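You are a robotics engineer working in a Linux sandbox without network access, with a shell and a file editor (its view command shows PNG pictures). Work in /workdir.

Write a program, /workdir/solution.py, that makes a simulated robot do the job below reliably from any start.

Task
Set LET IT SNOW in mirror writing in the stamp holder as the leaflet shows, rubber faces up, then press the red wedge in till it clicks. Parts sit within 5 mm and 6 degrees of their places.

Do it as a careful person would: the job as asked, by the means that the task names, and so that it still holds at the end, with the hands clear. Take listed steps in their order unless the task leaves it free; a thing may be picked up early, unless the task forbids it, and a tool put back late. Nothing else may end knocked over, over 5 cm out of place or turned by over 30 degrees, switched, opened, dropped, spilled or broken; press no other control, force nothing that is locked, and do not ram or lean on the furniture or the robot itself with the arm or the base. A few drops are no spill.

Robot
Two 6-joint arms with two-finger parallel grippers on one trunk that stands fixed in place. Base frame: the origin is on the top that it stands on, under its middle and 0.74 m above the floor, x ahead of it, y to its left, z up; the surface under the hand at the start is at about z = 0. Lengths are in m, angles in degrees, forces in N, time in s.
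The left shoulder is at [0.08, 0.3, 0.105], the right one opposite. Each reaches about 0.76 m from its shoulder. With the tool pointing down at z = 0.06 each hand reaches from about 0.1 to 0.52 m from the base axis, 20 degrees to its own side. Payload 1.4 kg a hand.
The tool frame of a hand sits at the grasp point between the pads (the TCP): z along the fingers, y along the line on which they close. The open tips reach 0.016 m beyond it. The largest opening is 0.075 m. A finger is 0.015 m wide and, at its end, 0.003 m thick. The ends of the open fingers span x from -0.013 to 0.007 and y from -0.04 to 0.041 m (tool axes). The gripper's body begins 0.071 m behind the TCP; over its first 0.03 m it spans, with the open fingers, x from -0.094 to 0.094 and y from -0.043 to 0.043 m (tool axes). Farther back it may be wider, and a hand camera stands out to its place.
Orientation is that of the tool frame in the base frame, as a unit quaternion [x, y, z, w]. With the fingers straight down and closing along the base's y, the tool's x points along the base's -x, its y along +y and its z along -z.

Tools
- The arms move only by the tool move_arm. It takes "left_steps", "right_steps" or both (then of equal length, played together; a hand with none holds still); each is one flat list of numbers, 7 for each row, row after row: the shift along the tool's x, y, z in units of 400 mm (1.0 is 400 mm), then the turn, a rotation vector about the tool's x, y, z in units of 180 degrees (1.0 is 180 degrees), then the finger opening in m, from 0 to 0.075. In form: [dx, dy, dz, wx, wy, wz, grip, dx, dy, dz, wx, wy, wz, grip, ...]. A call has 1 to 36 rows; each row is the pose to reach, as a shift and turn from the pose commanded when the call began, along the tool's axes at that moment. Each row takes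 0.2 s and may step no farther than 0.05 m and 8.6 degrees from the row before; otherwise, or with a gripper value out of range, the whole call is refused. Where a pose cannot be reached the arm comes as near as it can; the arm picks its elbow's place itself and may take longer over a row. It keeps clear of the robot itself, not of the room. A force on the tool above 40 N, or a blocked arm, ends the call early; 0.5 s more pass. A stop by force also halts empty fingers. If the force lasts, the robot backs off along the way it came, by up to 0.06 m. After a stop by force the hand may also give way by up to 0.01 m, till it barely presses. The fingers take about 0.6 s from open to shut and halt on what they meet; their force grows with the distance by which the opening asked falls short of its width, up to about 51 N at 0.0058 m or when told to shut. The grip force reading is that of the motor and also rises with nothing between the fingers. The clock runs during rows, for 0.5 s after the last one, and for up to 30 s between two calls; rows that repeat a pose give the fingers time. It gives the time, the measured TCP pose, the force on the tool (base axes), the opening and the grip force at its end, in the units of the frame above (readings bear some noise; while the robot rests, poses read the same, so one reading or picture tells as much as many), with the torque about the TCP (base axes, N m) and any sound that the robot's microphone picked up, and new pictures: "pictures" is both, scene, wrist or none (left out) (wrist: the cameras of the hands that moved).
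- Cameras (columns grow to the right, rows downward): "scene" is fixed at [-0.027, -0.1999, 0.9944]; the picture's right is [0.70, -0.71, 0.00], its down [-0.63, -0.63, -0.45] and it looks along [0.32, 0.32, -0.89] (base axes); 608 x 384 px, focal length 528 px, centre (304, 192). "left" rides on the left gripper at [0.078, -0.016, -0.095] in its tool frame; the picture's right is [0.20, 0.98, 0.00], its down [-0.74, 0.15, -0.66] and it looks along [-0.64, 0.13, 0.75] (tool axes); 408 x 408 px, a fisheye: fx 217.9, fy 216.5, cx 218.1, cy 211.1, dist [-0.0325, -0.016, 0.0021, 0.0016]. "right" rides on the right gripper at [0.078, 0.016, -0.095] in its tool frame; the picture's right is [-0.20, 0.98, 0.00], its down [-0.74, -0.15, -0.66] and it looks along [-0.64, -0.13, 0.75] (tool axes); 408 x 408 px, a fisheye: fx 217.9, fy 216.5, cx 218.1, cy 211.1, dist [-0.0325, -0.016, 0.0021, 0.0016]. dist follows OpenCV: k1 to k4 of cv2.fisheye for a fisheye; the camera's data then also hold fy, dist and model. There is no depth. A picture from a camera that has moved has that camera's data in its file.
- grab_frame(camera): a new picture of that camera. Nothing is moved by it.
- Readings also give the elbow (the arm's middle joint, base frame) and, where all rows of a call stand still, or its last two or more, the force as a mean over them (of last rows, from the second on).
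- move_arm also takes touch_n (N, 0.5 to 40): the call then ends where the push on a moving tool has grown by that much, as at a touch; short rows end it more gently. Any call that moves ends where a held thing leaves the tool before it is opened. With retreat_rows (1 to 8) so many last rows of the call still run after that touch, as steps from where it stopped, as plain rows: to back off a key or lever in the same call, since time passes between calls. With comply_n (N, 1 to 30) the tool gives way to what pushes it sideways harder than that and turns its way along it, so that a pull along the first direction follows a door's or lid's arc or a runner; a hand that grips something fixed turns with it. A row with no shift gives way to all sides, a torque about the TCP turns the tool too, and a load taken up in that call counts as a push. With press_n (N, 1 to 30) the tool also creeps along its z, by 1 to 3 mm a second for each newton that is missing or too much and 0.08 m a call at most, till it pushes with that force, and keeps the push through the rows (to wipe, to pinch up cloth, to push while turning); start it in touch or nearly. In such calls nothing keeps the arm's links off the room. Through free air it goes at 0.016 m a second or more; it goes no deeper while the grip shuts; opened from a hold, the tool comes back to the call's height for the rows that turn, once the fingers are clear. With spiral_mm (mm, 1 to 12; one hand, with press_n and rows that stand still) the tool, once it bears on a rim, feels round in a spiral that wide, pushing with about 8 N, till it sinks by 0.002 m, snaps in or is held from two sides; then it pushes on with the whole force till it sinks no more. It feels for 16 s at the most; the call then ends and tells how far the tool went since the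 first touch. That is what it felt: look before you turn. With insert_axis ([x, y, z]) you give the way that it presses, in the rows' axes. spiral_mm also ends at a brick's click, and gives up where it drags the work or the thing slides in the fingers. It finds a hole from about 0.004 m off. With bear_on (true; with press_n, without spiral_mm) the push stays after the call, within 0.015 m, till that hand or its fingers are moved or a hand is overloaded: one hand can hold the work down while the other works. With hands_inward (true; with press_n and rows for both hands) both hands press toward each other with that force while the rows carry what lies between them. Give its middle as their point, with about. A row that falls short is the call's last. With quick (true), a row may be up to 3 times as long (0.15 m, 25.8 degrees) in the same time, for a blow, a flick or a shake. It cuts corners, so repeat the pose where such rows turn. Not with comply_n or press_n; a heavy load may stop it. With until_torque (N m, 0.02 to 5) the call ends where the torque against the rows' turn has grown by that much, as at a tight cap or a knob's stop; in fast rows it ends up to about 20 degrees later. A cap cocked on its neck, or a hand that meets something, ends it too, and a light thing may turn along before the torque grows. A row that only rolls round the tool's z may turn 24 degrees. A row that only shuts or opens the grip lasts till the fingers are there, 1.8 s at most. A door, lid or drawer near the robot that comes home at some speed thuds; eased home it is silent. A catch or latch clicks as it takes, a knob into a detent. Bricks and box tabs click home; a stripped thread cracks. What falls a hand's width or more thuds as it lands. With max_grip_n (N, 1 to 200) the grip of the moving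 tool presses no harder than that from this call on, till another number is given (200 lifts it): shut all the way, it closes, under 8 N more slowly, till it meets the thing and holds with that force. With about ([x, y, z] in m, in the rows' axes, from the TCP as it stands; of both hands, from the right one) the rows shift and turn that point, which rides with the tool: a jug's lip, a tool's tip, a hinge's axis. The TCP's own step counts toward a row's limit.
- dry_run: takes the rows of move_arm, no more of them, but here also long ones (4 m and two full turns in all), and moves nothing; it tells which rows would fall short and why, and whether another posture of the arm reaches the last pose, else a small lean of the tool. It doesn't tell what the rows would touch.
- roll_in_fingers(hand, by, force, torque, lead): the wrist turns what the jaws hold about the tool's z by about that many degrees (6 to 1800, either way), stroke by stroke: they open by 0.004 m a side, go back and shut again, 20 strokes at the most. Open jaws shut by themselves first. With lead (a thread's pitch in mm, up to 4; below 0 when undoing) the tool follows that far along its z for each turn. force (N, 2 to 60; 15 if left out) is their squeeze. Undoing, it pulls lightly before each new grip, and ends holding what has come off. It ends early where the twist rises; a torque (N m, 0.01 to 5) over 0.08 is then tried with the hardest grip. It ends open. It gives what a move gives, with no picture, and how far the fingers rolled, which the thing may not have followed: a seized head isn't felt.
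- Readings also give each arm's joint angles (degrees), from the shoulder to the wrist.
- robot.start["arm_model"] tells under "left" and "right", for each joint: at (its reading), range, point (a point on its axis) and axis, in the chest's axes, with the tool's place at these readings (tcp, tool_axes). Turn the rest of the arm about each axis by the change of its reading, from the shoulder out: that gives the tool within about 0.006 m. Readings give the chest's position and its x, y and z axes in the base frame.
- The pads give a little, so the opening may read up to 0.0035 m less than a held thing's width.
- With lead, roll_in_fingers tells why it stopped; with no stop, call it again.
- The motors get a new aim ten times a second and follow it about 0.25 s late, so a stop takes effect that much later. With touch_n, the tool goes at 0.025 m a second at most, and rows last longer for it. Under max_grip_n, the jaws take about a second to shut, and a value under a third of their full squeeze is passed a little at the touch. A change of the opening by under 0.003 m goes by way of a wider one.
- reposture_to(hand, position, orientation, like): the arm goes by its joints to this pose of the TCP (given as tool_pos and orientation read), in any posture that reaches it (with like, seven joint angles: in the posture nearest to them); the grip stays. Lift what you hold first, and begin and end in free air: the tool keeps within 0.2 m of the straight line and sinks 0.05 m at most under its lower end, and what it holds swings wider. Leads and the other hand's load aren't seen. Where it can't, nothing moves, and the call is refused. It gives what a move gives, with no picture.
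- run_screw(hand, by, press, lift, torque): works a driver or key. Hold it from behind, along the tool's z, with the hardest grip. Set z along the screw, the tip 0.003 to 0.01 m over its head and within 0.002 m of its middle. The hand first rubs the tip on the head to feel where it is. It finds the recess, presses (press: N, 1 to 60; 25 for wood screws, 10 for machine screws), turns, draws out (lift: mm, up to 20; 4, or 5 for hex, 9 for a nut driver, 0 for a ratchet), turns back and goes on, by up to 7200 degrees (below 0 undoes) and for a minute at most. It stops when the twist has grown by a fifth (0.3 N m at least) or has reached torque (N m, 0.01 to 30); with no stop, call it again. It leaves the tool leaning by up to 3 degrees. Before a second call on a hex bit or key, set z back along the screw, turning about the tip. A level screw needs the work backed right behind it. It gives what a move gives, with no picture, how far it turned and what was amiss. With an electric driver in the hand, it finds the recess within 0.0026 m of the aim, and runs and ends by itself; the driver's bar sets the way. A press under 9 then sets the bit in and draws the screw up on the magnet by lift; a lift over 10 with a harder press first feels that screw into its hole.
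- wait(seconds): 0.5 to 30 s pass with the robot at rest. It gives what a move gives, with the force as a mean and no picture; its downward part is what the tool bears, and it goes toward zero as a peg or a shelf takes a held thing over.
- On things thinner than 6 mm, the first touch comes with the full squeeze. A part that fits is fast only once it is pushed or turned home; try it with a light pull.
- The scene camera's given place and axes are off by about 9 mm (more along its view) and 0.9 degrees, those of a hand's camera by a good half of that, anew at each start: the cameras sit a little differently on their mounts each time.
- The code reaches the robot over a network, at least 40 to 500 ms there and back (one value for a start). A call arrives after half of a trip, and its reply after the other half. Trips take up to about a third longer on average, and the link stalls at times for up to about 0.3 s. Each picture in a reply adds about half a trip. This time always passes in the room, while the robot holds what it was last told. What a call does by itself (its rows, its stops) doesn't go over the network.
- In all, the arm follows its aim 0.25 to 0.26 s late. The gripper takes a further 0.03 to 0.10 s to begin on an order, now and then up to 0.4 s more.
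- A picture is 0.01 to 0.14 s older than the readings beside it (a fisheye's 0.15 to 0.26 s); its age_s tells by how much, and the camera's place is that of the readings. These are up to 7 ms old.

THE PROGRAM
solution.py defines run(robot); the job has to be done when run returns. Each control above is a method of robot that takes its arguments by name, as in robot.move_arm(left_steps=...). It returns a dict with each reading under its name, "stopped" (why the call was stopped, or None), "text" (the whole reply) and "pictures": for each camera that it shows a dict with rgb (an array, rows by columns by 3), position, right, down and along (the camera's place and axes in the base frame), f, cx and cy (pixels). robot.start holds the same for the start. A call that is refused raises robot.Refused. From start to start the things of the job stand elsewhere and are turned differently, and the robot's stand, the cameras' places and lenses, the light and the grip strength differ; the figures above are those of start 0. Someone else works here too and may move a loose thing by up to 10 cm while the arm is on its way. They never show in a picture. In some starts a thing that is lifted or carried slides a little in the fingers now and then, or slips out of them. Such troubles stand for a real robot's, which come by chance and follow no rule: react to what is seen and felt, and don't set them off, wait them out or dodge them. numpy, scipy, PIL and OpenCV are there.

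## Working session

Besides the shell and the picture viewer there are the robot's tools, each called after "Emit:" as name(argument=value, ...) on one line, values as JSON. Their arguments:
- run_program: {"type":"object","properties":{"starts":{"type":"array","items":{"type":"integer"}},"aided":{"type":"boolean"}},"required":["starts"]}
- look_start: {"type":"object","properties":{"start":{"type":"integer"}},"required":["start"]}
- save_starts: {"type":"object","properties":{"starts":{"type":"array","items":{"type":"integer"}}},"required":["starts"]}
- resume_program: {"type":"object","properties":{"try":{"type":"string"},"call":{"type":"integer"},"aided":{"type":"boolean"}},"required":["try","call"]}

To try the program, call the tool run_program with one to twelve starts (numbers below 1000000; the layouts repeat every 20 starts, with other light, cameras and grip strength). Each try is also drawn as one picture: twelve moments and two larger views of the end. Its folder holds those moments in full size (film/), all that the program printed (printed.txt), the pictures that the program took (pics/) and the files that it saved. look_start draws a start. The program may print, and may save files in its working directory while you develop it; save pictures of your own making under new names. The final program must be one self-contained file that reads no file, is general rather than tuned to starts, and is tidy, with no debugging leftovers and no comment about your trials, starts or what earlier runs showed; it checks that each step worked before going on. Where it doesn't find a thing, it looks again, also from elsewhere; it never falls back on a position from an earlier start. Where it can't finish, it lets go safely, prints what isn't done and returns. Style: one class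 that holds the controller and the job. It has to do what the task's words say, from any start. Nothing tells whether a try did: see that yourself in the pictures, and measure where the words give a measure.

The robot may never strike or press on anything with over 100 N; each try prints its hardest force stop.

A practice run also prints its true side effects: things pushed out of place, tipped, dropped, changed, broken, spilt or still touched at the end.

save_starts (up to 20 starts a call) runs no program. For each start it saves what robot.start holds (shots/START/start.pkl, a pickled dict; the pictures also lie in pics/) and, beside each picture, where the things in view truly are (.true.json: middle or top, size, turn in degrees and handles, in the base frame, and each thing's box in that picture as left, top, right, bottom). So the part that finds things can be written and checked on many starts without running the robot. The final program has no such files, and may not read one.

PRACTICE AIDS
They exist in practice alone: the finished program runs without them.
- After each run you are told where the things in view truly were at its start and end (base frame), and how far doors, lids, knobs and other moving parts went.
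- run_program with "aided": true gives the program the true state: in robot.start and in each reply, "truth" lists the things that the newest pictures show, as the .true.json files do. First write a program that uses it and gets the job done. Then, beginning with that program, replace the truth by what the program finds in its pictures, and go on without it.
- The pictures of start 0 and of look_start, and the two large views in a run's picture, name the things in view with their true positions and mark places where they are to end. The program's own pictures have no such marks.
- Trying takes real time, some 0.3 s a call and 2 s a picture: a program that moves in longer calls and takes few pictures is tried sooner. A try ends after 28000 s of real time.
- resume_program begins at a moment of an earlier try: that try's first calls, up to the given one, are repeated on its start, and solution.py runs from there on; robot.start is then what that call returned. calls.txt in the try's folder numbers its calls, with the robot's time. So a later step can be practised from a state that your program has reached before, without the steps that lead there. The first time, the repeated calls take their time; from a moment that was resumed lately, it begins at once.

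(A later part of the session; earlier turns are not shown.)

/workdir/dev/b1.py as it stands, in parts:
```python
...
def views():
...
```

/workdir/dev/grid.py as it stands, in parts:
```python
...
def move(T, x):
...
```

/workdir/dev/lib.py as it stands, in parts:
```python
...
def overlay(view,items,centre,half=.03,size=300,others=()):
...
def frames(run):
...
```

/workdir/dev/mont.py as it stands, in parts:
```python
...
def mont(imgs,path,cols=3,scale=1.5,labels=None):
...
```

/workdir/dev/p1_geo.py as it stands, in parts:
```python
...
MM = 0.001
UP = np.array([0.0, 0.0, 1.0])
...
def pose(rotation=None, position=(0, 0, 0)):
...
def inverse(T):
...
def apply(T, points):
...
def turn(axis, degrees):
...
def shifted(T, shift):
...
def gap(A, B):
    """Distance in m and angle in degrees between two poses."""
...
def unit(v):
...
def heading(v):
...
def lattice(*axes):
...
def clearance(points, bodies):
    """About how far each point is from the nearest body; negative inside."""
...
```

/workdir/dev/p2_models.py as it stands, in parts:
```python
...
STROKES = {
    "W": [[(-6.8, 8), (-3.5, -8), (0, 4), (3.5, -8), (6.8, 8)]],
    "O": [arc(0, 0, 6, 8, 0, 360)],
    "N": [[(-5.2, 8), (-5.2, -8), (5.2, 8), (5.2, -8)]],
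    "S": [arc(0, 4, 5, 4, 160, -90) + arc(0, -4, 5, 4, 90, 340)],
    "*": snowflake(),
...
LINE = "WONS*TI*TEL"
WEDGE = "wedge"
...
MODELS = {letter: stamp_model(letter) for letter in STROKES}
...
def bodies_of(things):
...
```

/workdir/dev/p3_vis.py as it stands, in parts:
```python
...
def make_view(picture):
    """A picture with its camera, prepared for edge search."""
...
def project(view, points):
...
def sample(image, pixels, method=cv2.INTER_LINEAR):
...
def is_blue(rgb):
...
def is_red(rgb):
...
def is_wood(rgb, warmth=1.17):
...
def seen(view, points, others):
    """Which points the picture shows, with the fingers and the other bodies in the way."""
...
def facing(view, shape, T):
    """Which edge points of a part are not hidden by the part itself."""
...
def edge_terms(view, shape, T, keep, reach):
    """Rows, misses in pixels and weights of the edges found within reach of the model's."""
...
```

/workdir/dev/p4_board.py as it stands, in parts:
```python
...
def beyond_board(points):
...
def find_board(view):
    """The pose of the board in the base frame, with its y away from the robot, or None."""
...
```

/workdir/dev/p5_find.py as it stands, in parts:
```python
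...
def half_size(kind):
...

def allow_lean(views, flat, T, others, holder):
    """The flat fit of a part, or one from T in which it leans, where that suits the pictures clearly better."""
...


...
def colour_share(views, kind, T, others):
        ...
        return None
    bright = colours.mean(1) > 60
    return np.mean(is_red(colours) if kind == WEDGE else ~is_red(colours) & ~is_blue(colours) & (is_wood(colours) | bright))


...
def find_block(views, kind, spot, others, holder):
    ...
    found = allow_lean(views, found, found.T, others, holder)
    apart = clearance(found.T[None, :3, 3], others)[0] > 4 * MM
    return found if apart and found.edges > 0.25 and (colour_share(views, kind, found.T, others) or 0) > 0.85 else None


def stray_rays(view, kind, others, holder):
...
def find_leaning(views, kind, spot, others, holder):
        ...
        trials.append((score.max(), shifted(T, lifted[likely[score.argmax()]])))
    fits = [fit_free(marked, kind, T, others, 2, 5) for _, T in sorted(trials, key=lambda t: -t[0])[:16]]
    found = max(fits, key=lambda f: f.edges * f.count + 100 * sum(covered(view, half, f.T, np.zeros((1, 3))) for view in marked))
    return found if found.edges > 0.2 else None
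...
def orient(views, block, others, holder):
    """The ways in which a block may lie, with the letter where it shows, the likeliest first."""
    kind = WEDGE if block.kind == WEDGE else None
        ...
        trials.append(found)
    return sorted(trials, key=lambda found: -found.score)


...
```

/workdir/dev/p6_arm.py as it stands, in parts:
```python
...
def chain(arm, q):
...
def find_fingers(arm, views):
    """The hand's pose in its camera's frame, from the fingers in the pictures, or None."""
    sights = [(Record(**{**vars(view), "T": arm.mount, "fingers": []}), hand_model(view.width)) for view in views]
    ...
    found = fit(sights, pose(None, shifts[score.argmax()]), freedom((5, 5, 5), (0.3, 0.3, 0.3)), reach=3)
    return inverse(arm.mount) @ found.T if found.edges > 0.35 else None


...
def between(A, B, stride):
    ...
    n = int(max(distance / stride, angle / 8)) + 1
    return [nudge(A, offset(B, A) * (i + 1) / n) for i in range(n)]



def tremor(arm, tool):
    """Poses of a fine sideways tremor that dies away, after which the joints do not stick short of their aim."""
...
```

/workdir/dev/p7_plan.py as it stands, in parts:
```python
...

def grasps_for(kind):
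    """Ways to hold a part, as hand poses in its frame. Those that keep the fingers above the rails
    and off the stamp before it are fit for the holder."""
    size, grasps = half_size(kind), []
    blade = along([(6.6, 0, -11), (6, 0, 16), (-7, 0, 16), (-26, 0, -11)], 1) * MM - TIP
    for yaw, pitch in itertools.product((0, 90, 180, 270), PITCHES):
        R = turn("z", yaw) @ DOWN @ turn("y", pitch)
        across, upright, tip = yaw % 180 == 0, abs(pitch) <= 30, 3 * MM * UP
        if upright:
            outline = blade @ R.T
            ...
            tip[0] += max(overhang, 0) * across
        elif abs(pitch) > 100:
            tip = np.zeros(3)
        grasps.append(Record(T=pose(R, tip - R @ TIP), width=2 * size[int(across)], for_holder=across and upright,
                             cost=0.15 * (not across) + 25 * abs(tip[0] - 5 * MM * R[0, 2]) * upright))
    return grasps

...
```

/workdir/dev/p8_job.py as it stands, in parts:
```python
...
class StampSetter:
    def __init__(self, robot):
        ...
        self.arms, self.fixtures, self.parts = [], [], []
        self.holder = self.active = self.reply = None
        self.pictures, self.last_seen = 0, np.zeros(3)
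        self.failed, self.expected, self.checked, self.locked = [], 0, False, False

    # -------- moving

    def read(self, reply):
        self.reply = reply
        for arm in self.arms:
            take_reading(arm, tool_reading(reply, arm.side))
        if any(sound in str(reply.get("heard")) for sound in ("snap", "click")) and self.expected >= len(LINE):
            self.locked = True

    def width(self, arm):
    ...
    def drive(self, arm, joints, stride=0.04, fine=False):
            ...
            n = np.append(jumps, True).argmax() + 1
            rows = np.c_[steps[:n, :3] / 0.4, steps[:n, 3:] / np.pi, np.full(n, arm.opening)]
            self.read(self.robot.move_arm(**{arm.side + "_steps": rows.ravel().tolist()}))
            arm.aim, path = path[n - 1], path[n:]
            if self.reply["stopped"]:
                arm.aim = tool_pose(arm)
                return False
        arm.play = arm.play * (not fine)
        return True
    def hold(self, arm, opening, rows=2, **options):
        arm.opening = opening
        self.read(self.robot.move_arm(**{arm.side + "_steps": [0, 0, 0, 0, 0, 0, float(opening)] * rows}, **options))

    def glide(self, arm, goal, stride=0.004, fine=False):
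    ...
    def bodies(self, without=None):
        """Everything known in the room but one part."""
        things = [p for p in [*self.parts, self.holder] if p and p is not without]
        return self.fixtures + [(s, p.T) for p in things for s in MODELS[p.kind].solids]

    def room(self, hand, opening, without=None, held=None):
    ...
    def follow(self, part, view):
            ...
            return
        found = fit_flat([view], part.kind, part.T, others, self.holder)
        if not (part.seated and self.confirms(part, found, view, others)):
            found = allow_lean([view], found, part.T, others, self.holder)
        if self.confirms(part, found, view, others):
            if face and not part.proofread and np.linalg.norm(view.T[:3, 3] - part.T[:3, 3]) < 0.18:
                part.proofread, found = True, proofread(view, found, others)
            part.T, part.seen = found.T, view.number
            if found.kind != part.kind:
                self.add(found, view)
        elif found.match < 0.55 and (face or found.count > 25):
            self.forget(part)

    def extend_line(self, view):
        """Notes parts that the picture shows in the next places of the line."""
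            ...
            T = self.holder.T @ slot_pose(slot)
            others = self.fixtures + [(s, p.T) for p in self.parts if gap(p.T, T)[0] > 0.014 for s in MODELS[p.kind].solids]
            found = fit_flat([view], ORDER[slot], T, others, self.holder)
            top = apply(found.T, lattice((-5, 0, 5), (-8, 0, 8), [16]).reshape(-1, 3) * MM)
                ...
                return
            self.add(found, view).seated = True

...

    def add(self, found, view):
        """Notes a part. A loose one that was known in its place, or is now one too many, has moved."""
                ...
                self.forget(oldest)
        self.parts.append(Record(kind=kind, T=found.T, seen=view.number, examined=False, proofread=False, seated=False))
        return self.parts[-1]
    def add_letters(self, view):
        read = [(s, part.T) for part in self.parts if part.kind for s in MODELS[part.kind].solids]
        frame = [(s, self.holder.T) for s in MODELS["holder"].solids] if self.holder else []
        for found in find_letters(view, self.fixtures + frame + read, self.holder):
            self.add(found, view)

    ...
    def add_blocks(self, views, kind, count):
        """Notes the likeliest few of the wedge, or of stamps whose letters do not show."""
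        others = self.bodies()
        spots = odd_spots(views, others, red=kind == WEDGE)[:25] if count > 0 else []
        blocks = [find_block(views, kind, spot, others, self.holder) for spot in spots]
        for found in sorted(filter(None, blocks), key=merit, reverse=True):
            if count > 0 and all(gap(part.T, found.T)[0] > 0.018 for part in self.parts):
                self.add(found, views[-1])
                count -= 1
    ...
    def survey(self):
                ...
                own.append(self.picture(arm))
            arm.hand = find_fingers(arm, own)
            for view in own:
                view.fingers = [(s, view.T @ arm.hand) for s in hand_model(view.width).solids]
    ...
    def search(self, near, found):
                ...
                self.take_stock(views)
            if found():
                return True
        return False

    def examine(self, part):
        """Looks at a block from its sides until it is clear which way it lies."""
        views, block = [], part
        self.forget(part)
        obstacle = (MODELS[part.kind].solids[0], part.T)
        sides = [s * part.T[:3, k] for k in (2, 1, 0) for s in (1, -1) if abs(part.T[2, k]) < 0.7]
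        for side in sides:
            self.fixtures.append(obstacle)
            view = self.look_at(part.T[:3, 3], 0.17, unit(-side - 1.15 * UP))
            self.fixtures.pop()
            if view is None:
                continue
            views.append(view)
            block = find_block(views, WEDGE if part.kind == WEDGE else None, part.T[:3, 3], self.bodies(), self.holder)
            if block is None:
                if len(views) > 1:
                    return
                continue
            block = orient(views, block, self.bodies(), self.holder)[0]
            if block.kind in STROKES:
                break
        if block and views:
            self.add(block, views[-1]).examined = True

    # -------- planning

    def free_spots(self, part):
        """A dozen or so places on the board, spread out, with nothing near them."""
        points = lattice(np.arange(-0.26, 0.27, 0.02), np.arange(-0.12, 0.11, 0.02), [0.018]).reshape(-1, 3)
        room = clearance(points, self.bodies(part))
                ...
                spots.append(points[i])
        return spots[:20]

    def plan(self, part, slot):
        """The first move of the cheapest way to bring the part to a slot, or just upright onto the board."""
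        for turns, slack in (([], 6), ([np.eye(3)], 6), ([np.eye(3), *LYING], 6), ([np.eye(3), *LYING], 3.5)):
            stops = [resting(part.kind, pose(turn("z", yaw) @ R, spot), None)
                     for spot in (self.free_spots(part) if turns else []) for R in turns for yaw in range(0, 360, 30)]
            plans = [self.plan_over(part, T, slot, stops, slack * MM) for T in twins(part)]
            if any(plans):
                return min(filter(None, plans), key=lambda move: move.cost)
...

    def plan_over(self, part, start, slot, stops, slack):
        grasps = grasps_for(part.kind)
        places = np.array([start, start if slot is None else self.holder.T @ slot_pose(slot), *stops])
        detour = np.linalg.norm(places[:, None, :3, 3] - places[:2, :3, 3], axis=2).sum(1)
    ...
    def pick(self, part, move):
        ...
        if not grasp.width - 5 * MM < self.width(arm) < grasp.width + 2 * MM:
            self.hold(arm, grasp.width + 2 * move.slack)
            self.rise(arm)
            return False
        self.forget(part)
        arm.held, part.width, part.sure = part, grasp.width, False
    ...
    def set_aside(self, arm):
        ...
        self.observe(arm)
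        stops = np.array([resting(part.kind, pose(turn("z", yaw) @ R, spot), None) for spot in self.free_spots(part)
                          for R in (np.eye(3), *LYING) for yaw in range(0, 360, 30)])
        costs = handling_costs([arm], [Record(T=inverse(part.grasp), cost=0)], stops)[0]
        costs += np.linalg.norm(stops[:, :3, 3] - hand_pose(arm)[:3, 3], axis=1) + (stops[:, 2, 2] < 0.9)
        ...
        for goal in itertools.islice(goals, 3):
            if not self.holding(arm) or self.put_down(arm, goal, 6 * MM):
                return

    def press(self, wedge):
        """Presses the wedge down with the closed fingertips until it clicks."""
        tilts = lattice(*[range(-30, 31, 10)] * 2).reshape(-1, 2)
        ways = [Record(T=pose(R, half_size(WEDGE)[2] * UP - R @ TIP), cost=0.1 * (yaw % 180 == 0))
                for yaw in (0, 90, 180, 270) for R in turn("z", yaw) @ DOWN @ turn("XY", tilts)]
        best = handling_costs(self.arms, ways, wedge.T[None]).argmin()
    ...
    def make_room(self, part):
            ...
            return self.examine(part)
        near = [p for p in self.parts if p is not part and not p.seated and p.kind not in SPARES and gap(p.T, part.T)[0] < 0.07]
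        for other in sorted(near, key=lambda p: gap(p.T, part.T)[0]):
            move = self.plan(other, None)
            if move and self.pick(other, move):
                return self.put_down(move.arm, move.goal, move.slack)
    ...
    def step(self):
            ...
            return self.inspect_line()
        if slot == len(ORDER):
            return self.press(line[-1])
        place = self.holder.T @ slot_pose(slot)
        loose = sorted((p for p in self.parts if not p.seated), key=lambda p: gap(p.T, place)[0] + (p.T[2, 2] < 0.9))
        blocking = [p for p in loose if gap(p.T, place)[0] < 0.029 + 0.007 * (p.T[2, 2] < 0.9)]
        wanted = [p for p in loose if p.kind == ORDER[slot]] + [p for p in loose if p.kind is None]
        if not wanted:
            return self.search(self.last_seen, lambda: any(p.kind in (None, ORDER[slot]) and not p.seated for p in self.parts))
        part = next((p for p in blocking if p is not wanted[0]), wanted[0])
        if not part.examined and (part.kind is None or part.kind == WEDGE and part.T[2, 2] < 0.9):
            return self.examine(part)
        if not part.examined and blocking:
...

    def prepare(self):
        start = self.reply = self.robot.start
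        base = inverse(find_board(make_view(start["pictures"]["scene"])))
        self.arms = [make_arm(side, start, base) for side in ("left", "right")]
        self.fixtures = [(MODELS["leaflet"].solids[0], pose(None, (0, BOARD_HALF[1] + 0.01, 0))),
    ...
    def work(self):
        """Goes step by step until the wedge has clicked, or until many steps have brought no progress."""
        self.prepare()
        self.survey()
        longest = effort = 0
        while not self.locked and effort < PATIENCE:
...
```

```bash
cd /workdir/dev; python - <<'EOF'
s=open('p5_find.py').read()
s=s.replace('''    fits = [fit_free(marked, kind, T, others, 2, 5) for _, T in sorted(trials, key=lambda t: -t[0])[:16]]
''','''    fits = [fit_free(marked, kind, T, others, 3, 10) for _, T in sorted(trials, key=lambda t: -t[0])[:24]]
    fits = [fit_free(marked, kind, found.T, others, 3, 10) for found in fits]
''')
open('p5_find.py','w').write(s)
EOF
python f4.py | grep '^    '
cat > f5.py <<'EOF'
from lib import *
import types
ims=[];lab=[]
for run in ('021_start14','028_start1','029_start5','027_start0'):
    st=sorted(glob.glob(f'../runs/{run}/state*.pkl'))
    F=list(frames(run).values())
    d=pickle.load(open(st[0] if st else sorted(glob.glob(f"../runs/{ {'028_start1':'027_start1','029_start5':'025_start5'}[run] }/state*.pkl"))[0],'rb'))[0]
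    n=0
    for v in F[8::2]:
        if not hasattr(v,'parts'): continue
        things=[Record(kind=k,T=T) for k,T in v.parts]; holder=([t for t in things if t.kind=='holder']+[None])[0]
        others=d['fixtures']+bodies_of(things); n+=1
        out=[find_block([v],None,s,others,holder) for s in odd_spots([v],others,False)[:25]]+[find_stray([v],None,others,holder) if holder else None]
        for f in filter(None,out):
            near=[t[0] for t in v.truth if gap(t[1],f.T)[0]<.02]
            if not near:
                pts=apply(f.T,lattice(*[(-.6,0,.6)]*3).reshape(-1,3)*half_size(None)); C=sample(v.image,project(v,pts))
                print(run,v.number,(f.T[:3,3]*1e3).round(),f'{f.edges:.2f}','wood',is_wood(C).mean().round(2),'clear',(clearance(f.T[None,:3,3],others)*1e3).round(),'stray' if not hasattr(f,'count') else f.count)
                ims.append(overlay(v,[(MODELS[None],f.T)],f.T[:3,3],.04,130)); lab.append(str(v.number))
    print(run,n,'views')
mont(ims[:48],'../v/a.png',8,1,lab[:48])
EOF
python f5.py
```

```text
    None 3 err [-0.   0.8  0.6] tilts [42. 50. 80.] 57 0.42 4.8s 1.2s
    L 3 err [ 0.7 -0.   0.4] tilts [40. 76. 53.] 57 0.49 4.8s 1.2s
    None 4 err [ 0.3  1.7 -0.5] tilts [29. 62. 82.] 57 0.38 6.4s 2.0s
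    L 4 err [ 0.3  0.5 -0.7] tilts [35. 76. 58.] 57 0.54 6.4s 2.0s
    None 3 err [ 1.3  0.4 -0.2] tilts [38. 52. 86.] 90 0.51 4.8s 1.4s
    None 3 err [ 1.4  0.4 -0.3] tilts [39. 52. 86.] 90 0.51 4.8s 1.4s
    None 4 err [ 1.7  0.3 -0.2] tilts [38. 52. 87.] 90 0.52 6.3s 0.9s
    None 4 err [ 1.8  0.3 -0.2] tilts [38. 52. 87.] 90 0.52 6.3s 0.9s
    None 3 err [ 0.2 -1.   0.4] tilts [36. 54. 90.] 55 0.50 4.2s 1.2s
    I 3 err [-0.2 -0.3 -1. ] tilts [36. 90. 54.] 55 0.66 4.2s 1.2s
    None 4 err [ 0.3 -1.4 -0.3] tilts [42. 48. 89.] 55 0.42 6.3s 1.5s
    I 4 err [-0.1 -0.2 -1. ] tilts [36. 90. 54.] 55 0.68 6.3s 1.5s
    None 3 err [-0.  -1.3 -1.5] tilts [90. 37. 53.] 53 0.54 4.5s 1.1s
    T 3 err [-0.  -1.3 -1.6] tilts [90. 37. 53.] 53 0.54 4.5s 1.1s
    None 4 err [ 0.1 -2.5 -2. ] tilts [90. 37. 53.] 53 0.55 6.1s 1.6s
    T 4 err [ 0.1 -1.7 -1.4] tilts [90. 36. 54.] 53 0.55 6.1s 1.6s
    None 3 err [-0.7  0.4 -0.3] tilts [33. 57. 86.] 56 0.47 4.8s 1.1s
    T 3 err [-0.1 -0.  -0.3] tilts [35. 85. 56.] 56 0.61 4.8s 1.1s
    None 4 err [-0.7  0.1 -0. ] tilts [34. 56. 83.] 56 0.42 5.8s 1.6s
    T 4 err [-0.2 -0.  -0.3] tilts [34. 85. 56.] 56 0.59 5.8s 1.6s
    None 3 err [-0.8  1.4 -0.3] tilts [37. 53. 89.] 52 0.44 5.0s 1.2s
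    * 3 err [-0.2  1.  -0.4] tilts [38. 90. 52.] 52 0.58 5.0s 1.2s
    None 4 err [-0.9  1.9 -0.9] tilts [36. 54. 88.] 52 0.45 5.2s 1.7s
    * 4 err [-0.3  1.3 -0.9] tilts [38. 90. 52.] 52 0.54 5.2s 1.7s
021_start14 13 [ -69. -244.   10.] 0.27 wood 1.0 clear [16.] 72
021_start14 13 [ 106. -140.   19.] 0.38 wood 0.04 clear [29.] 47
021_start14 23 [-28. 171.  10.] 0.28 wood 0.33 clear [5.] 50
021_start14 31 [-193.  147.   21.] 0.25 wood 0.56 clear [30.] 60
021_start14 31 [-100.  -52.   36.] 1.25 wood 0.85 clear [6.] stray
021_start14 37 [ -71. -244.   10.] 0.30 wood 1.0 clear [16.] 72
021_start14 41 [ -81. -250.   15.] 0.26 wood 1.0 clear [10.] 67
021_start14 49 [ -67. -243.   10.] 0.26 wood 1.0 clear [18.] 72
021_start14 53 [-175.  169.   15.] 0.28 wood 0.67 clear [8.] 45
021_start14 53 [-145.  167.   15.] 0.33 wood 0.67 clear [10.] 50
021_start14 55 [-193.  166.   15.] 0.27 wood 0.3 clear [11.] 55
021_start14 57 [-165.  169.   10.] 0.33 wood 0.67 clear [6.] 36
021_start14 57 [-148.  169.   15.] 0.38 wood 0.67 clear [8.] 48
021_start14 59 [-57. 169.  15.] 0.27 wood 0.22 clear [8.] 50
021_start14 61 [-21. 163.  12.] 0.37 wood 0.89 clear [13.] 72
021_start14 69 [-55. 165.  12.] 0.27 wood 0.74 clear [11.] 68
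021_start14 69 [-59. 167.  10.] 0.29 wood 0.67 clear [8.] 57
021_start14 71 [-145.  167.   10.] 0.25 wood 0.67 clear [8.] 63
021_start14 73 [ -81. -253.   15.] 0.26 wood 1.0 clear [8.] 65
021_start14 73 [-57. 169.  15.] 0.33 wood 0.22 clear [7.] 48
021_start14 73 [-57. 169.  15.] 0.33 wood 0.22 clear [7.] 48
021_start14 33 views
028_start1 33 [ -50. -165.   15.] 0.31 wood 1.0 clear [50.] 49
028_start1 47 [-168. -210.   12.] 0.26 wood 1.0 clear [46.] 61
028_start1 47 [-162.  174.   15.] 0.25 wood 0.11 clear [10.] 55
028_start1 53 [-203. -239.   15.] 0.29 wood 0.85 clear [16.] 72
028_start1 53 [-134. -225.   15.] 0.28 wood 0.93 clear [36.] 72
028_start1 53 [-63. 175.  15.] 0.25 wood 0.11 clear [8.] 56
028_start1 11 views
029_start5 51 [189. 170.  10.] 0.27 wood 0.67 clear [16.] 72
029_start5 55 [-71. 175.  10.] 0.26 wood 0.89 clear [7.] 40
029_start5 57 [ 82. 144.  21.] 0.34 wood 0.81 clear [38.] 44
029_start5 57 [ -36. -167.   15.] 0.26 wood 1.0 clear [50.] 49
029_start5 57 [  22. -159.   15.] 0.38 wood 1.0 clear [50.] 51
029_start5 9 views
027_start0 9 [-325.    7.   15.] 0.25 wood 1.0 clear [50.] 56
027_start0 13 [ -99. -171.   12.] 0.25 wood 1.0 clear [21.] 72
027_start0 27 [ 141. -175.   15.] 0.27 wood 1.0 clear [10.] 52
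027_start0 29 [185. 161.  10.] 0.26 wood 0.74 clear [15.] 36
027_start0 31 [ 131. -177.   15.] 0.28 wood 1.0 clear [10.] 51
027_start0 33 [193. 160.  10.] 0.58 wood 1.0 clear [11.] 53
027_start0 39 [ 116. -181.   15.] 0.29 wood 1.0 clear [10.] 52
027_start0 43 [  27. -203.   12.] 0.36 wood 1.0 clear [10.] 60
027_start0 45 [  50. -200.   10.] 0.29 wood 1.0 clear [13.] 58
027_start0 51 [  10. -208.   12.] 0.31 wood 1.0 clear [10.] 55
027_start0 55 [53. 61. 19.] 0.45 wood 0.0 clear [33.] 24
027_start0 61 [ -98. -167.   12.] 0.34 wood 0.48 clear [19.] 34
027_start0 65 [ 313. -235.   10.] 0.28 wood 1.0 clear [22.] 58
027_start0 71 [335.  66.  10.] 0.27 wood 0.04 clear [50.] 47
027_start0 71 [333.  12.  15.] 0.34 wood 1.0 clear [50.] 72
027_start0 75 [-178. -194.   12.] 0.29 wood 1.0 clear [6.] 62
027_start0 75 [ -85. -174.   12.] 0.27 wood 0.89 clear [7.] 55
027_start0 75 [-50. -15.  19.] 0.27 wood 0.0 clear [50.] 36
027_start0 77 [-177.  167.   15.] 0.28 wood 0.89 clear [17.] 64
027_start0 77 [ -89. -188.   15.] 0.37 wood 0.93 clear [15.] 47
027_start0 77 [ -3. -74.  19.] 0.38 wood 0.0 clear [50.] 39
027_start0 79 [243. 190.  15.] 0.38 wood 1.0 clear [10.] 24
027_start0 85 [ 325. -236.   10.] 0.25 wood 0.93 clear [11.] 69
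027_start0 85 [-42.  13.  19.] 0.41 wood 0.0 clear [32.] 29
027_start0 87 [-382. -209.   10.] 0.30 wood 0.04 clear [50.] 53
027_start0 87 [-381. -209.   10.] 0.31 wood 0.04 clear [50.] 52
027_start0 41 views
```

View /workdir/v/a.png

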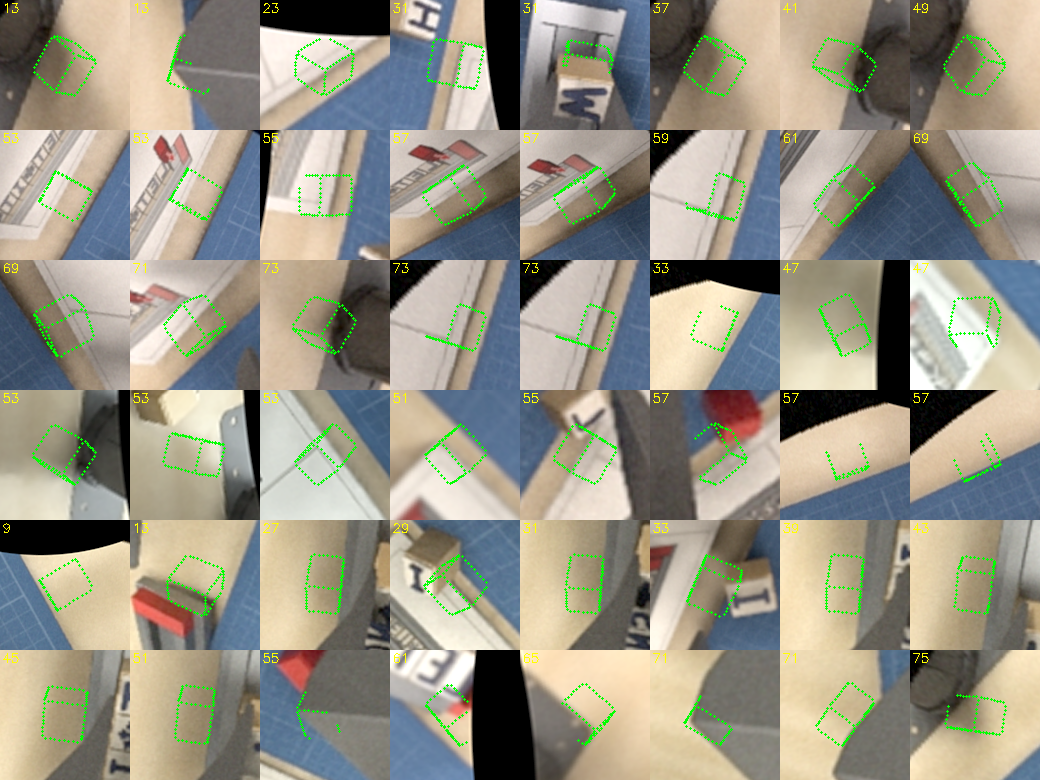

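```bash
cd /workdir/dev; cat > f6.py <<'EOF'
from lib import *
def outline(views,kind,T,others):
    shape=MODELS[kind]; W=[];A=[]
    for view in views:
        keep=facing(view,shape,T)&seen(view,apply(T,shape.points),others)
        if keep.sum()>3:
            W.append(edge_terms(view,shape,T,keep,1.5)[2]); A.append(np.abs(shape.tangents[keep]).argmax(1))
    W,A=np.concatenate(W),np.concatenate(A)
    return sorted(W[A==k].sum()/((A==k).sum()+4) for k in range(3))
R=[]
for run in ('021_start14','028_start1','029_start5','027_start0','027_start1'):
    st=sorted(glob.glob(f'../runs/{run}/state*.pkl'))
    F=list(frames(run).values())
    d=pickle.load(open(st[0] if st else sorted(glob.glob(f"../runs/{ {'028_start1':'027_start1','029_start5':'025_start5'}[run] }/state*.pkl"))[0],'rb'))[0]
    for v in F[8::2] if run!='028_start1' else F:
        if not hasattr(v,'parts'): continue
        things=[Record(kind=k,T=T) for k,T in v.parts]; holder=([t for t in things if t.kind=='holder']+[None])[0]
        # hide lying stamps and those off the board, so that they are found as blocks
        things=[t for t in things if not(t.kind not in('holder',WEDGE) and t.T[2,3]<.03 and (t.T[2,2]<.9 or beyond_board(t.T[:3,3])>-.02))]
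        others=d['fixtures']+bodies_of(things)
        for f in filter(None,[find_block([v],None,s,others,holder) for s in odd_spots([v],others,False)[:25]]):
            near=[t[0] for t in v.truth if gap(t[1],f.T)[0]<.008]
            pts=apply(f.T,lattice(*[(-.6,0,.6)]*3).reshape(-1,3)*half_size(None)); C=sample(v.image,project(v,pts))
            R.append((bool(near),beyond_board(f.T[:3,3])>0,round(f.edges,2),np.round(outline([without_rim(v)],None,f.T,others),2),f.count,is_wood(C).mean().round(2),run,v.number,(f.T[:2,3]*1e3).round()))
pickle.dump(R,open('/tmp/R.pkl','wb'))
for real in (1,0):
  for off in (0,1):
    G=[r for r in R if r[0]==real and r[1]==off]
    print('real',real,'off board',off,len(G))
    if not G: continue
    for name,x in (('edges',[r[2] for r in G]),('mid',[r[3][1] for r in G]),('low',[r[3][0] for r in G]),('count',[r[4] for r in G]),('wood',[r[5] for r in G])):
        print('   ',name,np.percentile(x,(0,10,25,50,75,90,100)))
EOF
python f6.py
```

```text
real 1 off board 0 38
    edges [0.34 0.48 0.53 0.57 0.68 0.76 0.86]
    mid [0.31 0.39 0.48 0.51 0.62 0.67 0.72]
    low [0.1  0.27 0.35 0.46 0.5  0.63 0.66]
    count [45.   57.7  59.25 71.   72.   72.   72.  ]
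    wood [0.56 0.58 0.74 0.91 1.   1.   1.  ]
real 1 off board 1 49
    edges [0.34 0.44 0.5  0.57 0.6  0.67 0.75]
    mid [0.27 0.36 0.46 0.52 0.54 0.56 0.69]
    low [0.07 0.25 0.29 0.37 0.42 0.47 0.5 ]
    count [33.  57.8 72.  72.  72.  72.  72. ]
    wood [0.85 1.   1.   1.   1.   1.   1.  ]
real 0 off board 0 19
    edges [0.25 0.27 0.36 0.49 0.68 0.7  0.7 ]
    mid [0.11 0.16 0.29 0.4  0.65 0.68 0.69]
    low [0.02 0.06 0.1  0.22 0.38 0.43 0.43]
    count [24.  34.6 42.5 59.  61.  63.2 72. ]
    wood [0.   0.   0.17 0.81 1.   1.   1.  ]
real 0 off board 1 85
    edges [0.25 0.25 0.27 0.29 0.33 0.38 0.48]
    mid [0.   0.17 0.21 0.27 0.33 0.41 0.5 ]
    low [0.   0.01 0.06 0.13 0.18 0.27 0.32]
    count [24.  45.4 50.  60.  72.  72.  72. ]
    wood [0.04 0.22 0.48 0.93 1.   1.   1.  ]
```

```bash
cd /workdir/dev; python - <<'EOF'
def sub(f,*pairs):
    s=open(f).read()
    for a,b in pairs:
        assert s.count(a)==1,(f,a,s.count(a))
        s=s.replace(a,b)
    open(f,'w').write(s)
sub('p3_vis.py',)
sub('p5_find.py',
('''    bright = colours.mean(1) > 60
    return np.mean(is_red(colours) if kind == WEDGE else ~is_red(colours) & ~is_blue(colours) & (is_wood(colours) | bright))
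''','''    if kind == WEDGE:
        return is_red(colours).mean()
    pale = (colours.mean(1) > 60) & is_wood(colours).any()
    return np.mean(~is_red(colours) & ~is_blue(colours) & (is_wood(colours) | pale))
'''),
('''    apart = clearance(found.T[None, :3, 3], others)[0] > 4 * MM
    return found if apart and found.edges > 0.25 and (colour_share(views, kind, found.T, others) or 0) > 0.85 else None
''','''    apart = clearance(found.T[None, :3, 3], others)[0] > 4 * MM
    least = 0.25 if kind == WEDGE or beyond_board(found.T[:3, 3]) < -0.015 else 0.39 if len(views) == 1 else 0.33
    return found if apart and found.edges > least and (colour_share(views, kind, found.T, others) or 0) > 0.85 else None
'''),
('''def allow_lean(''','''def allow_lean('''),
)
sub('p7_plan.py',
('''def grasps_for(kind):
    """Ways to hold a part, as hand poses in its frame. Those that keep the fingers above the rails
    and off the stamp before it are fit for the holder."""''','''def grasps_for(kind, retreat):
    """Ways to hold a part, as hand poses in its frame, drawn back by the retreat. Those that keep
    the fingers above the rails and off the stamp before it are fit for the holder."""'''),
('''    for yaw, pitch in itertools.product((0, 90, 180, 270), PITCHES):
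        R = turn("z", yaw) @ DOWN @ turn("y", pitch)
        across, upright, tip = yaw % 180 == 0, abs(pitch) <= 30, 3 * MM * UP
''','''    for frame, pitch in itertools.product([*turn("z", [[0], [90], [180], [270]]), *LYING[:2]], PITCHES):
        R = frame @ DOWN @ turn("y", pitch)
        axis = np.abs(R[:, 1]).argmax()
        across, upright, tip = axis == 1, abs(pitch) <= 30 and axis < 2, 3 * MM * UP
'''),
('''        elif abs(pitch) > 100:
            tip = np.zeros(3)
        grasps.append(Record(T=pose(R, tip - R @ TIP), width=2 * size[int(across)], for_holder=across and upright,
                             cost=0.15 * (not across) + 25 * abs(tip[0] - 5 * MM * R[0, 2]) * upright))
''','''        elif abs(pitch) > 100 or axis == 2:
            tip = np.zeros(3)
        grasps.append(Record(T=pose(R, tip - R @ (TIP + retreat * UP)), width=2 * size[axis], for_holder=across and upright,
                             cost=(0.15, 0, 0.5)[axis] + 25 * abs(tip[0] - 5 * MM * R[0, 2]) * upright))
'''))
sub('p8_job.py',
('''        self.failed, self.expected, self.checked, self.locked = [], 0, False, False
''','''        self.failed, self.dismissed = [], []
        self.count = self.expected = 0
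        self.checked = self.locked = False
'''),
('''        things = [p for p in [*self.parts, self.holder] if p and p is not without]
        return self.fixtures + [(s, p.T) for p in things for s in MODELS[p.kind].solids]
''','''        return self.fixtures + bodies_of(p for p in [*self.parts, self.holder] if p is not without)
'''),
('''        found = fit_flat([view], part.kind, part.T, others, self.holder)
        if not (part.seated and self.confirms(part, found, view, others)):
            found = allow_lean([view], found, part.T, others, self.holder)
        if self.confirms(part, found, view, others):
            if face and not part.proofread and np.linalg.norm(view.T[:3, 3] - part.T[:3, 3]) < 0.18:
''','''        if part.examined and leans(part, self.holder):
            found = fit_free([view], part.kind, part.T, others, 0.7, 1.5)
        else:
            found = fit_flat([view], part.kind, part.T, others, self.holder)
            if not (part.seated and self.confirms(part, found, view, others)):
                found = allow_lean([view], found, part.T, others, self.holder)
        if self.confirms(part, found, view, others):
            if face and not part.proofread and np.linalg.norm(view.T[:3, 3] - part.T[:3, 3]) < 0.18:
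'''),
('''        elif found.match < 0.55 and (face or found.count > 25):
            self.forget(part)
''','''        elif found.match < 0.55 and (face or found.count > 25):
            self.last_seen = part.T[:3, 3]
            self.forget(part)
'''),
('''            others = self.fixtures + [(s, p.T) for p in self.parts if gap(p.T, T)[0] > 0.014 for s in MODELS[p.kind].solids]
''','''            others = self.fixtures + bodies_of(p for p in self.parts if gap(p.T, T)[0] > 0.014)
'''),
('''        read = [(s, part.T) for part in self.parts if part.kind for s in MODELS[part.kind].solids]
        frame = [(s, self.holder.T) for s in MODELS["holder"].solids] if self.holder else []
        for found in find_letters(view, self.fixtures + frame + read, self.holder):
''','''        known = bodies_of([self.holder, *(part for part in self.parts if part.kind)])
        for found in find_letters(view, self.fixtures + known, self.holder):
'''),
('''        others = self.bodies()
        spots = odd_spots(views, others, red=kind == WEDGE)[:25] if count > 0 else []
        blocks = [find_block(views, kind, spot, others, self.holder) for spot in spots]
        for found in sorted(filter(None, blocks), key=merit, reverse=True):
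            if count > 0 and all(gap(part.T, found.T)[0] > 0.018 for part in self.parts):
''','''        if count <= 0:
            return
        others = self.bodies()
        blocks = [find_block(views, kind, spot, others, self.holder) for spot in odd_spots(views, others, kind == WEDGE)[:25]]
        if self.holder:
            blocks.append(find_stray(views, kind, others, self.holder))
        for found in sorted(filter(None, blocks), key=merit, reverse=True):
            if count > 0 and all(gap(part.T, found.T)[0] > 0.018 for part in self.parts + self.dismissed):
'''),
('''            if found():
                return True
        return False
''','''            if found():
                return
        self.dismissed = []
'''),
('''        views, block = [], part
        self.forget(part)
        obstacle = (MODELS[part.kind].solids[0], part.T)
        sides = [s * part.T[:3, k] for k in (2, 1, 0) for s in (1, -1) if abs(part.T[2, k]) < 0.7]
        for side in sides:
            self.fixtures.append(obstacle)
            view = self.look_at(part.T[:3, 3], 0.17, unit(-side - 1.15 * UP))
            self.fixtures.pop()
            if view is None:
                continue
            views.append(view)
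            block = find_block(views, WEDGE if part.kind == WEDGE else None, part.T[:3, 3], self.bodies(), self.holder)
            if block is None:
                if len(views) > 1:
                    return
                continue
            block = orient(views, block, self.bodies(), self.holder)[0]
            if block.kind in STROKES:
                break
        if block and views:
            self.add(block, views[-1]).examined = True
''','''        views, block, spot = [], None, part.T[:3, 3]
        self.forget(part)
        self.last_seen = spot
        awkward = beside_holder(spot, self.holder) < 0.015 or leans(part, self.holder)
        sides = [s * part.T[:3, k] for k in (2, 1, 0) for s in (1, -1) if abs(part.T[2, k]) < 0.7]
        for n, side in enumerate(sides):
            self.fixtures.append((MODELS[part.kind].solids[0], part.T))
            views += filter(None, [self.look_at(spot, 0.17, unit(-side * (1, 1, 0) - 1.15 * UP))])
            self.fixtures.pop()
            if self.holder is None or any(gap(other.T, part.T)[0] < 0.012 for other in self.parts):
                return
            if not views or awkward and n < min(2, len(sides) - 1):
                continue
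            arguments = views, WEDGE if part.kind == WEDGE else None, spot, self.bodies(), self.holder
            block = awkward and find_leaning(*arguments) or find_block(*arguments)
            block = block and orient(views, block, self.bodies(), self.holder)
            if block.kind in STROKES if block else len(views) > 1:
                break
        if block:
            self.add(block, views[-1]).examined = True
        else:
            self.dismissed.append(part)
'''),
('''        for turns, slack in (([], 6), ([np.eye(3)], 6), ([np.eye(3), *LYING], 6), ([np.eye(3), *LYING], 3.5)):
            stops = [resting(part.kind, pose(turn("z", yaw) @ R, spot), None)
                     for spot in (self.free_spots(part) if turns else []) for R in turns for yaw in range(0, 360, 30)]
            plans = [self.plan_over(part, T, slot, stops, slack * MM) for T in twins(part)]
''','''        for ways, slack, retreat in ((0, 6, 0), (1, 6, 0), (6, 6, 0), (6, 3.5, 0), (6, 3.5, 5)):
            stops, grasps = self.stops(part, ways), grasps_for(part.kind, retreat * MM)
            plans = [self.plan_over(part, T, slot, stops, grasps, slack * MM) for T in twins(part)]
'''),
('''    def free_spots(self, part):
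        """A dozen or so places on the board, spread out, with nothing near them."""
''','''    def stops(self, part, ways):
        """Poses in which the part can be set down with nothing near it: upright, and then lying in so many ways."""
'''),
('''        return spots[:20]
''','''        return [resting(part.kind, pose(turn("z", yaw) @ R, spot), None)
                for spot in spots[:20] for R in [np.eye(3), *LYING][:ways] for yaw in range(0, 360, 30)]
'''),
('''    def plan_over(self, part, start, slot, stops, slack):
        grasps = grasps_for(part.kind)
''','''    def plan_over(self, part, start, slot, stops, grasps, slack):
'''),
('''            self.hold(arm, grasp.width + 2 * move.slack)
            self.rise(arm)
            return False
''','''            if self.width(arm) < grasp.width - 8 * MM and part.kind is None:
                self.forget(part)
                self.dismissed.append(part)
            part.examined = False
            self.hold(arm, grasp.width + 2 * move.slack)
            self.rise(arm)
            return False
'''),
('''        stops = np.array([resting(part.kind, pose(turn("z", yaw) @ R, spot), None) for spot in self.free_spots(part)
                          for R in (np.eye(3), *LYING) for yaw in range(0, 360, 30)])
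''','''        stops = np.array(self.stops(part, 6))
'''),
('''            if not self.holding(arm) or self.put_down(arm, goal, 6 * MM):
                return
''','''            if not self.holding(arm) or self.put_down(arm, goal, 6 * MM):
                return
        for T in sorted(stops[::72], key=lambda T: gap(T, hand_pose(arm))[0]):
            hand = pose(turn("z", heading((T - arm.stand)[:3, 3])) @ DOWN)
            hand = within_reach(arm, shifted(hand, T[:3, 3] - (hand @ part.grasp)[:3, 3]))
            if not self.holding(arm) or hand is not None and self.put_down(arm, hand @ part.grasp, 6 * MM):
                return
'''),
('''        near = [p for p in self.parts if p is not part and not p.seated and p.kind not in SPARES and gap(p.T, part.T)[0] < 0.07]
        for other in sorted(near, key=lambda p: gap(p.T, part.T)[0]):
''','''        near = [p for p in self.parts if p is not part and not p.seated and p.kind not in SPARES and gap(p.T, part.T)[0] < 0.07]
        last = [p for p in self.line()[-1:] if gap(p.T, part.T)[0] < 0.045]
        for other in sorted(near, key=lambda p: gap(p.T, part.T)[0]) + last:
'''),
('''        if slot == len(ORDER):
            return self.press(line[-1])
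''','''        if slot == len(ORDER):
            return self.press(line[-1])
        known, self.count = self.count, len(self.parts)
        if self.count < known:
            self.search(self.last_seen, lambda: len(self.parts) >= known)
            self.count = len(self.parts)
            return
'''),
('''        blocking = [p for p in loose if gap(p.T, place)[0] < 0.029 + 0.007 * (p.T[2, 2] < 0.9)]
''','''        blocking = [p for p in loose if gap(p.T, place)[0] < 0.029
                    or beside_holder(p.T[:3, 3], self.holder) < 0 and (p.T[2, 2] < 0.9 or leans(p, self.holder))]
'''),
('''        if not part.examined and (part.kind is None or part.kind == WEDGE and part.T[2, 2] < 0.9):
''','''        if not part.examined and (part.kind is None or part.kind == WEDGE and part.T[2, 2] < 0.9 or leans(part, self.holder)):
'''),
)
sub('p5_find.py',
('''"""The ways in which a block may lie, with the letter where it shows, the likeliest first."""''','''"""The likeliest way in which a block lies, with its letter where that shows."""'''),
('''    return sorted(trials, key=lambda found: -found.score)
''','''    return max(trials, key=lambda found: found.score)
'''))
EOF
grep -n "free_spots\|orient(" p*.py; python -c "
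from lib import *
g=grasps_for('W',0); print(len(g),sum(x.for_holder for x in g),set(round(x.width*1e3) for x in g))"
```

```text
p5_find.py:293:def orient(views, block, others, holder):
p8_job.py:363:            block = block and orient(views, block, self.bodies(), self.holder)
216 14 {24, 20, 30}
```

```bash
cd /workdir/dev; python - <<'EOF'
def sub(f,*pairs):
    s=open(f).read()
    for a,b in pairs:
        assert s.count(a)==1,(f,a,s.count(a))
        s=s.replace(a,b)
    open(f,'w').write(s)
sub('p8_job.py',
('''            if self.holder is None or any(gap(other.T, part.T)[0] < 0.012 for other in self.parts):
                return
''','''            self.parts = [other for other in self.parts if gap(other.T, part.T)[0] > 0.012]
            if self.holder is None:
                break
'''),
('''        if block:
            self.add(block, views[-1]).examined = True
        else:
            self.dismissed.append(part)
''','''        if block or part.kind in STROKES:
            self.add(block or part).examined = True
        else:
            self.dismissed.append(part)
'''),
('''        if not part.examined and (part.kind is None or part.kind == WEDGE and part.T[2, 2] < 0.9 or leans(part, self.holder)):
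''','''        if not part.examined and (part.kind is None or part.kind == WEDGE and part.T[2, 2] < 0.9):
'''),
('''    def add(self, found, view):''','''    def add(self, found):'''),
('''seen=view.number, examined=False''','''seen=self.pictures, examined=False'''),
('''                self.add(found, view)
        elif''','''                self.add(found)
        elif'''),
('''self.add(found, view).seated''','''self.add(found).seated'''),
('''            self.add(found, view)

    def add_holder''','''            self.add(found)

    def add_holder'''),
('''self.add(found, views[-1])''','''self.add(found)'''),
('''    def read(self, reply):
        self.reply = reply
        for arm in self.arms:
            take_reading(arm, tool_reading(reply, arm.side))
        if any(sound in str(reply.get("heard")) for sound in ("snap", "click")) and self.expected >= len(LINE):
            self.locked = True
''','''    def command(self, arm, steps, **options):
        """Sends steps of the tool with the arm's opening. Tells whether they ran to their end."""
        rows = np.c_[steps[:, :3] / 0.4, steps[:, 3:] / np.pi, np.full(len(steps), arm.opening)]
        try:
            self.reply = self.robot.move_arm(**{arm.side + "_steps": rows.ravel().tolist()}, **options)
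        except self.robot.Refused:
            return False
        for each in self.arms:
            take_reading(each, tool_reading(self.reply, each.side))
        if any(sound in str(self.reply.get("heard")) for sound in ("snap", "click")) and self.expected >= len(LINE):
            self.locked = True
        return not self.reply["stopped"]
'''),
('''            rows = np.c_[steps[:n, :3] / 0.4, steps[:n, 3:] / np.pi, np.full(n, arm.opening)]
            self.read(self.robot.move_arm(**{arm.side + "_steps": rows.ravel().tolist()}))
            arm.aim, path = path[n - 1], path[n:]
            if self.reply["stopped"]:
                arm.aim = tool_pose(arm)
                return False
''','''            if not self.command(arm, steps[:n]):
                arm.aim = tool_pose(arm)
                return False
            arm.aim, path = path[n - 1], path[n:]
'''),
('''        self.read(self.robot.move_arm(**{arm.side + "_steps": [0, 0, 0, 0, 0, 0, float(opening)] * rows}, **options))
''','''        self.command(arm, np.zeros((rows, 6)), **options)
'''),
('''            arm.hand = find_fingers(arm, own)
''','''            find_fingers(arm, own)
'''),
('''    def prepare(self):
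        start = self.reply = self.robot.start
        base = inverse(find_board(make_view(start["pictures"]["scene"])))
''','''    def prepare(self, board):
        """Sets up the arms and what stands fixed round the board."""
        start, base = self.robot.start, inverse(board)
'''),
('''        self.holder = self.active = self.reply = None
''','''        self.holder = self.active = None
        self.reply = robot.start
'''),
('''        self.prepare()
        self.survey()
''','''        scenes = itertools.chain([self.reply], (self.robot.grab_frame(camera="scene") for _ in range(5)))
        boards = (find_board(make_view(scene["pictures"]["scene"])) for scene in scenes)
        board = next((board for board in boards if board is not None), None)
        if board is None:
            return
        self.prepare(board)
        self.survey()
'''),
)
sub('p6_arm.py',
('''    """The hand's pose in its camera's frame, from the fingers in the pictures, or None."""''','''    """Sets the hand's pose in its camera's frame from the fingers in the pictures."""'''),
('''    return inverse(arm.mount) @ found.T if found.edges > 0.35 else None
''','''    if found.edges > 0.25:
        arm.hand = inverse(arm.mount) @ found.T
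'''),
('''range(n)]



def tremor''','''range(n)]


def tremor'''))
EOF
head -3 ../runs/028_start1/log.txt ../runs/029_start5/log.txt; ls ../runs/027_start1/state* ../runs/025_start5/state* | xargs -n1 basename | tr '\n' ' '; grep -n "grab_frame" ../runs/00*/calls.txt | head -3
```

```text
==> ../runs/028_start1/log.txt <==
plan wedge@[17.9 77.2 25. ]/10/up1.00 None
<plan move(left c1.15 w24 slotNone to[-0. 80.]) 0.6s 
pick wedge@[17.9 77.2 25. ]/10/up1.00 move(left c1.15 w24 slotNone to[-0. 80.])

==> ../runs/029_start5/log.txt <==
plan wedge@[ 49.  111.5  25. ]/50/up1.00 None
<plan move(left c1.21 w24 slotNone to[ 40. 100.]) 0.6s 
pick wedge@[ 49.  111.5  25. ]/50/up1.00 move(left c1.21 w24 slotNone to[ 40. 100.])
state103.pkl state106.pkl state143.pkl state165.pkl state18.pkl state183.pkl state203.pkl state232.pkl state255.pkl state278.pkl state302.pkl state323.pkl state330.pkl state333.pkl state353.pkl state360.pkl state363.pkl state383.pkl state39.pkl state391.pkl state394.pkl state419.pkl state426.pkl state46.pkl state69.pkl state72.pkl state74.pkl state108.pkl state132.pkl state147.pkl state168.pkl state18.pkl state189.pkl state214.pkl state240.pkl state242.pkl state246.pkl state263.pkl state280.pkl state303.pkl state322.pkl state328.pkl state349.pkl state39.pkl state65.pkl state88.pkl ../runs/003_start2/calls.txt:3:3 3.5 s grab_frame
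../runs/004_start2/calls.txt:3:3 3.5 s grab_frame
../runs/004_start2/calls.txt:6:6 7.5 s grab_frame
```

```bash
cd /workdir/dev; grep -n "grab_frame" t1.py t3.py a*.py 2>/dev/null | head -3; cat > m4.py <<'EOF'
def dev_main(job,spy):
    restore(job,spy,STATE); job.dismissed=[]; job.count=len(job.parts)
    for dx,y in DROPS:
        for p in job.parts: p.seated=any(p is q for q in job.line())
        n=len(job.line())
        if n>=len(ORDER): break
        part=[p for p in job.parts if not p.seated and p.kind==ORDER[n]][0]
        move=job.plan(part,None)
        if not move or not job.pick(part,move): continue
        arm=move.arm; at=apply(job.holder.T,np.array([slot_pose(n)[0,3]/MM+dx,y,15])*MM)
        h=hand_pose(arm); job.travel(arm,job.above(arm,shifted(h,(at-apply(h,TIP))*(1,1,0))))
        arm.held=None; job.hold(arm,0.06,rows=6); job.last_seen=hand_pose(arm)[:3,3]
        spy.log('step DROPPED',part.kind); t0=spy.t
        for k in range(16):
            job.step()
            if len(job.line())>n and len(job.parts)>=14 and not any(beside_holder(p.T[:3,3],job.holder)<0 and not any(p is q for q in job.line()) for p in job.parts): break
        print(part.kind,'steps',k+1,'time',round(spy.t-t0),'line',n,len(job.line()))
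        if k==15: break
EOF
(cat p[0-9]_*.py t2.py; echo "STATE='/workdir/runs/025_start5/state108.pkl'; DROPS=[(5,8),(30,-14),(0,-5),(-20,22)]"; cat m4.py) > ../solution.py
```

```text
t1.py:6:    grab=robot.grab_frame
t1.py:9:        def grab_frame(s,**k):
```

Emit:
resume_program(try="025_start5", call=108, aided=true)

```text
start 5: the program ran to its end; ended at 260 s after 0 calls; force stops 0; side effects: none; picture: runs/030_start5/film.png
truly, at the start (base frame, m): stamp holder middle [0.31, 0.12, 0.021], turned -90.0 degrees; letter w stamp middle [0.329, 0.404, 0.024], turned -143.0 degrees; letter o stamp middle [0.511, -0.084, 0.024], turned 31.0 degrees; letter n stamp middle [0.414, -0.171, 0.024], turned 109.0 degrees; letter s stamp middle [0.412, 0.224, 0.024], turned -73.0 degrees; snowflake stamp middle [0.328, 0.349, 0.024], turned -46.0 degrees; letter t stamp middle [0.201, 0.014, 0.015], turned -132.0 degrees; letter i stamp middle [0.31, -0.152, 0.024], turned 9.0 degrees; snowflake stamp middle [0.491, 0.148, 0.024], turned 175.0 degrees; letter t stamp middle [0.482, 0.026, 0.024], turned -148.0 degrees; letter e stamp middle [0.256, 0.03, 0.024], turned -15.0 degrees; letter l stamp middle [0.504, 0.213, 0.024], turned -26.0 degrees; locking wedge middle [0.481, 0.071, 0.025], turned 140.0 degrees; letter h stamp middle [0.465, 0.33, 0.024], turned -90.0 degrees; letter a stamp middle [0.395, 0.12, 0.024], turned -90.0 degrees; blue project board middle [0.37, 0.12, 0.009], turned -90.0 degrees
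truly, at the end (base frame, m): stamp holder middle [0.31, 0.12, 0.021], turned -90.0 degrees; letter w stamp middle [0.31, 0.23, 0.036], turned -90.0 degrees; letter o stamp middle [0.31, 0.206, 0.036], turned -89.0 degrees; letter n stamp middle [0.485, -0.13, 0.024], turned 101.0 degrees; letter s stamp middle [0.412, 0.224, 0.024], turned -73.0 degrees; snowflake stamp middle [0.328, 0.349, 0.024], turned -46.0 degrees; letter t stamp middle [0.201, 0.014, 0.015], turned -132.0 degrees; letter i stamp middle [0.31, -0.152, 0.024], turned 8.0 degrees; snowflake stamp middle [0.491, 0.148, 0.024], turned 175.0 degrees; letter t stamp middle [0.482, 0.026, 0.024], turned -148.0 degrees; letter e stamp middle [0.256, 0.03, 0.024], turned -15.0 degrees; letter l stamp middle [0.504, 0.213, 0.024], turned -26.0 degrees; locking wedge middle [0.481, 0.071, 0.025], turned 140.0 degrees; letter h stamp middle [0.465, 0.33, 0.024], turned -90.0 degrees; letter a stamp middle [0.395, 0.12, 0.024], turned -90.0 degrees; blue project board middle [0.37, 0.12, 0.009], turned -90.0 degrees
Traceback (most recent call last):
  File "solution.py", line 2006, in run
    dev_main(job,spy)
    ~~~~~~~~^^^^^^^^^
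  File "solution.py", line 2013, in dev_main
    restore(job,spy,STATE); job.dismissed=[]; job.count=len(job.parts)
    ~~~~~~~^^^^^^^^^^^^^^^
  File "solution.py", line 2000, in restore
    d,spy.B,spy.n=pickle.load(open(path,'rb')); vars(job).update(d); job.reply=spy.start
                              ~~~~^^^^^^^^^^^
FileNotFoundError: [Errno 2] No such file or directory: '/workdir/runs/025_start5/state108.pkl'

t 0 calls 0 pics 0 cpu 1
```

```bash
cd /workdir/dev; (cat p[0-9]_*.py t2.py; echo "STATE='/workdir/runs/027_start1/state108.pkl'; DROPS=[(5,8),(30,-14),(0,-5),(-20,22)]"; cat m4.py) > ../solution.py; sed -n 5,14p t1.py
```

```text
    seen_truth={}
    grab=robot.grab_frame
    class R:
        start=robot.start; move_arm=staticmethod(robot.move_arm)
        def grab_frame(s,**k):
            r=grab(**k)
            for t in r.get('truth',[]): seen_truth[(t['name'],tuple(t['centre']))]=t
            return r
    job.robot=R()
    for t in robot.start.get('truth',[]): seen_truth[(t['name'],tuple(t['centre']))]=t
```

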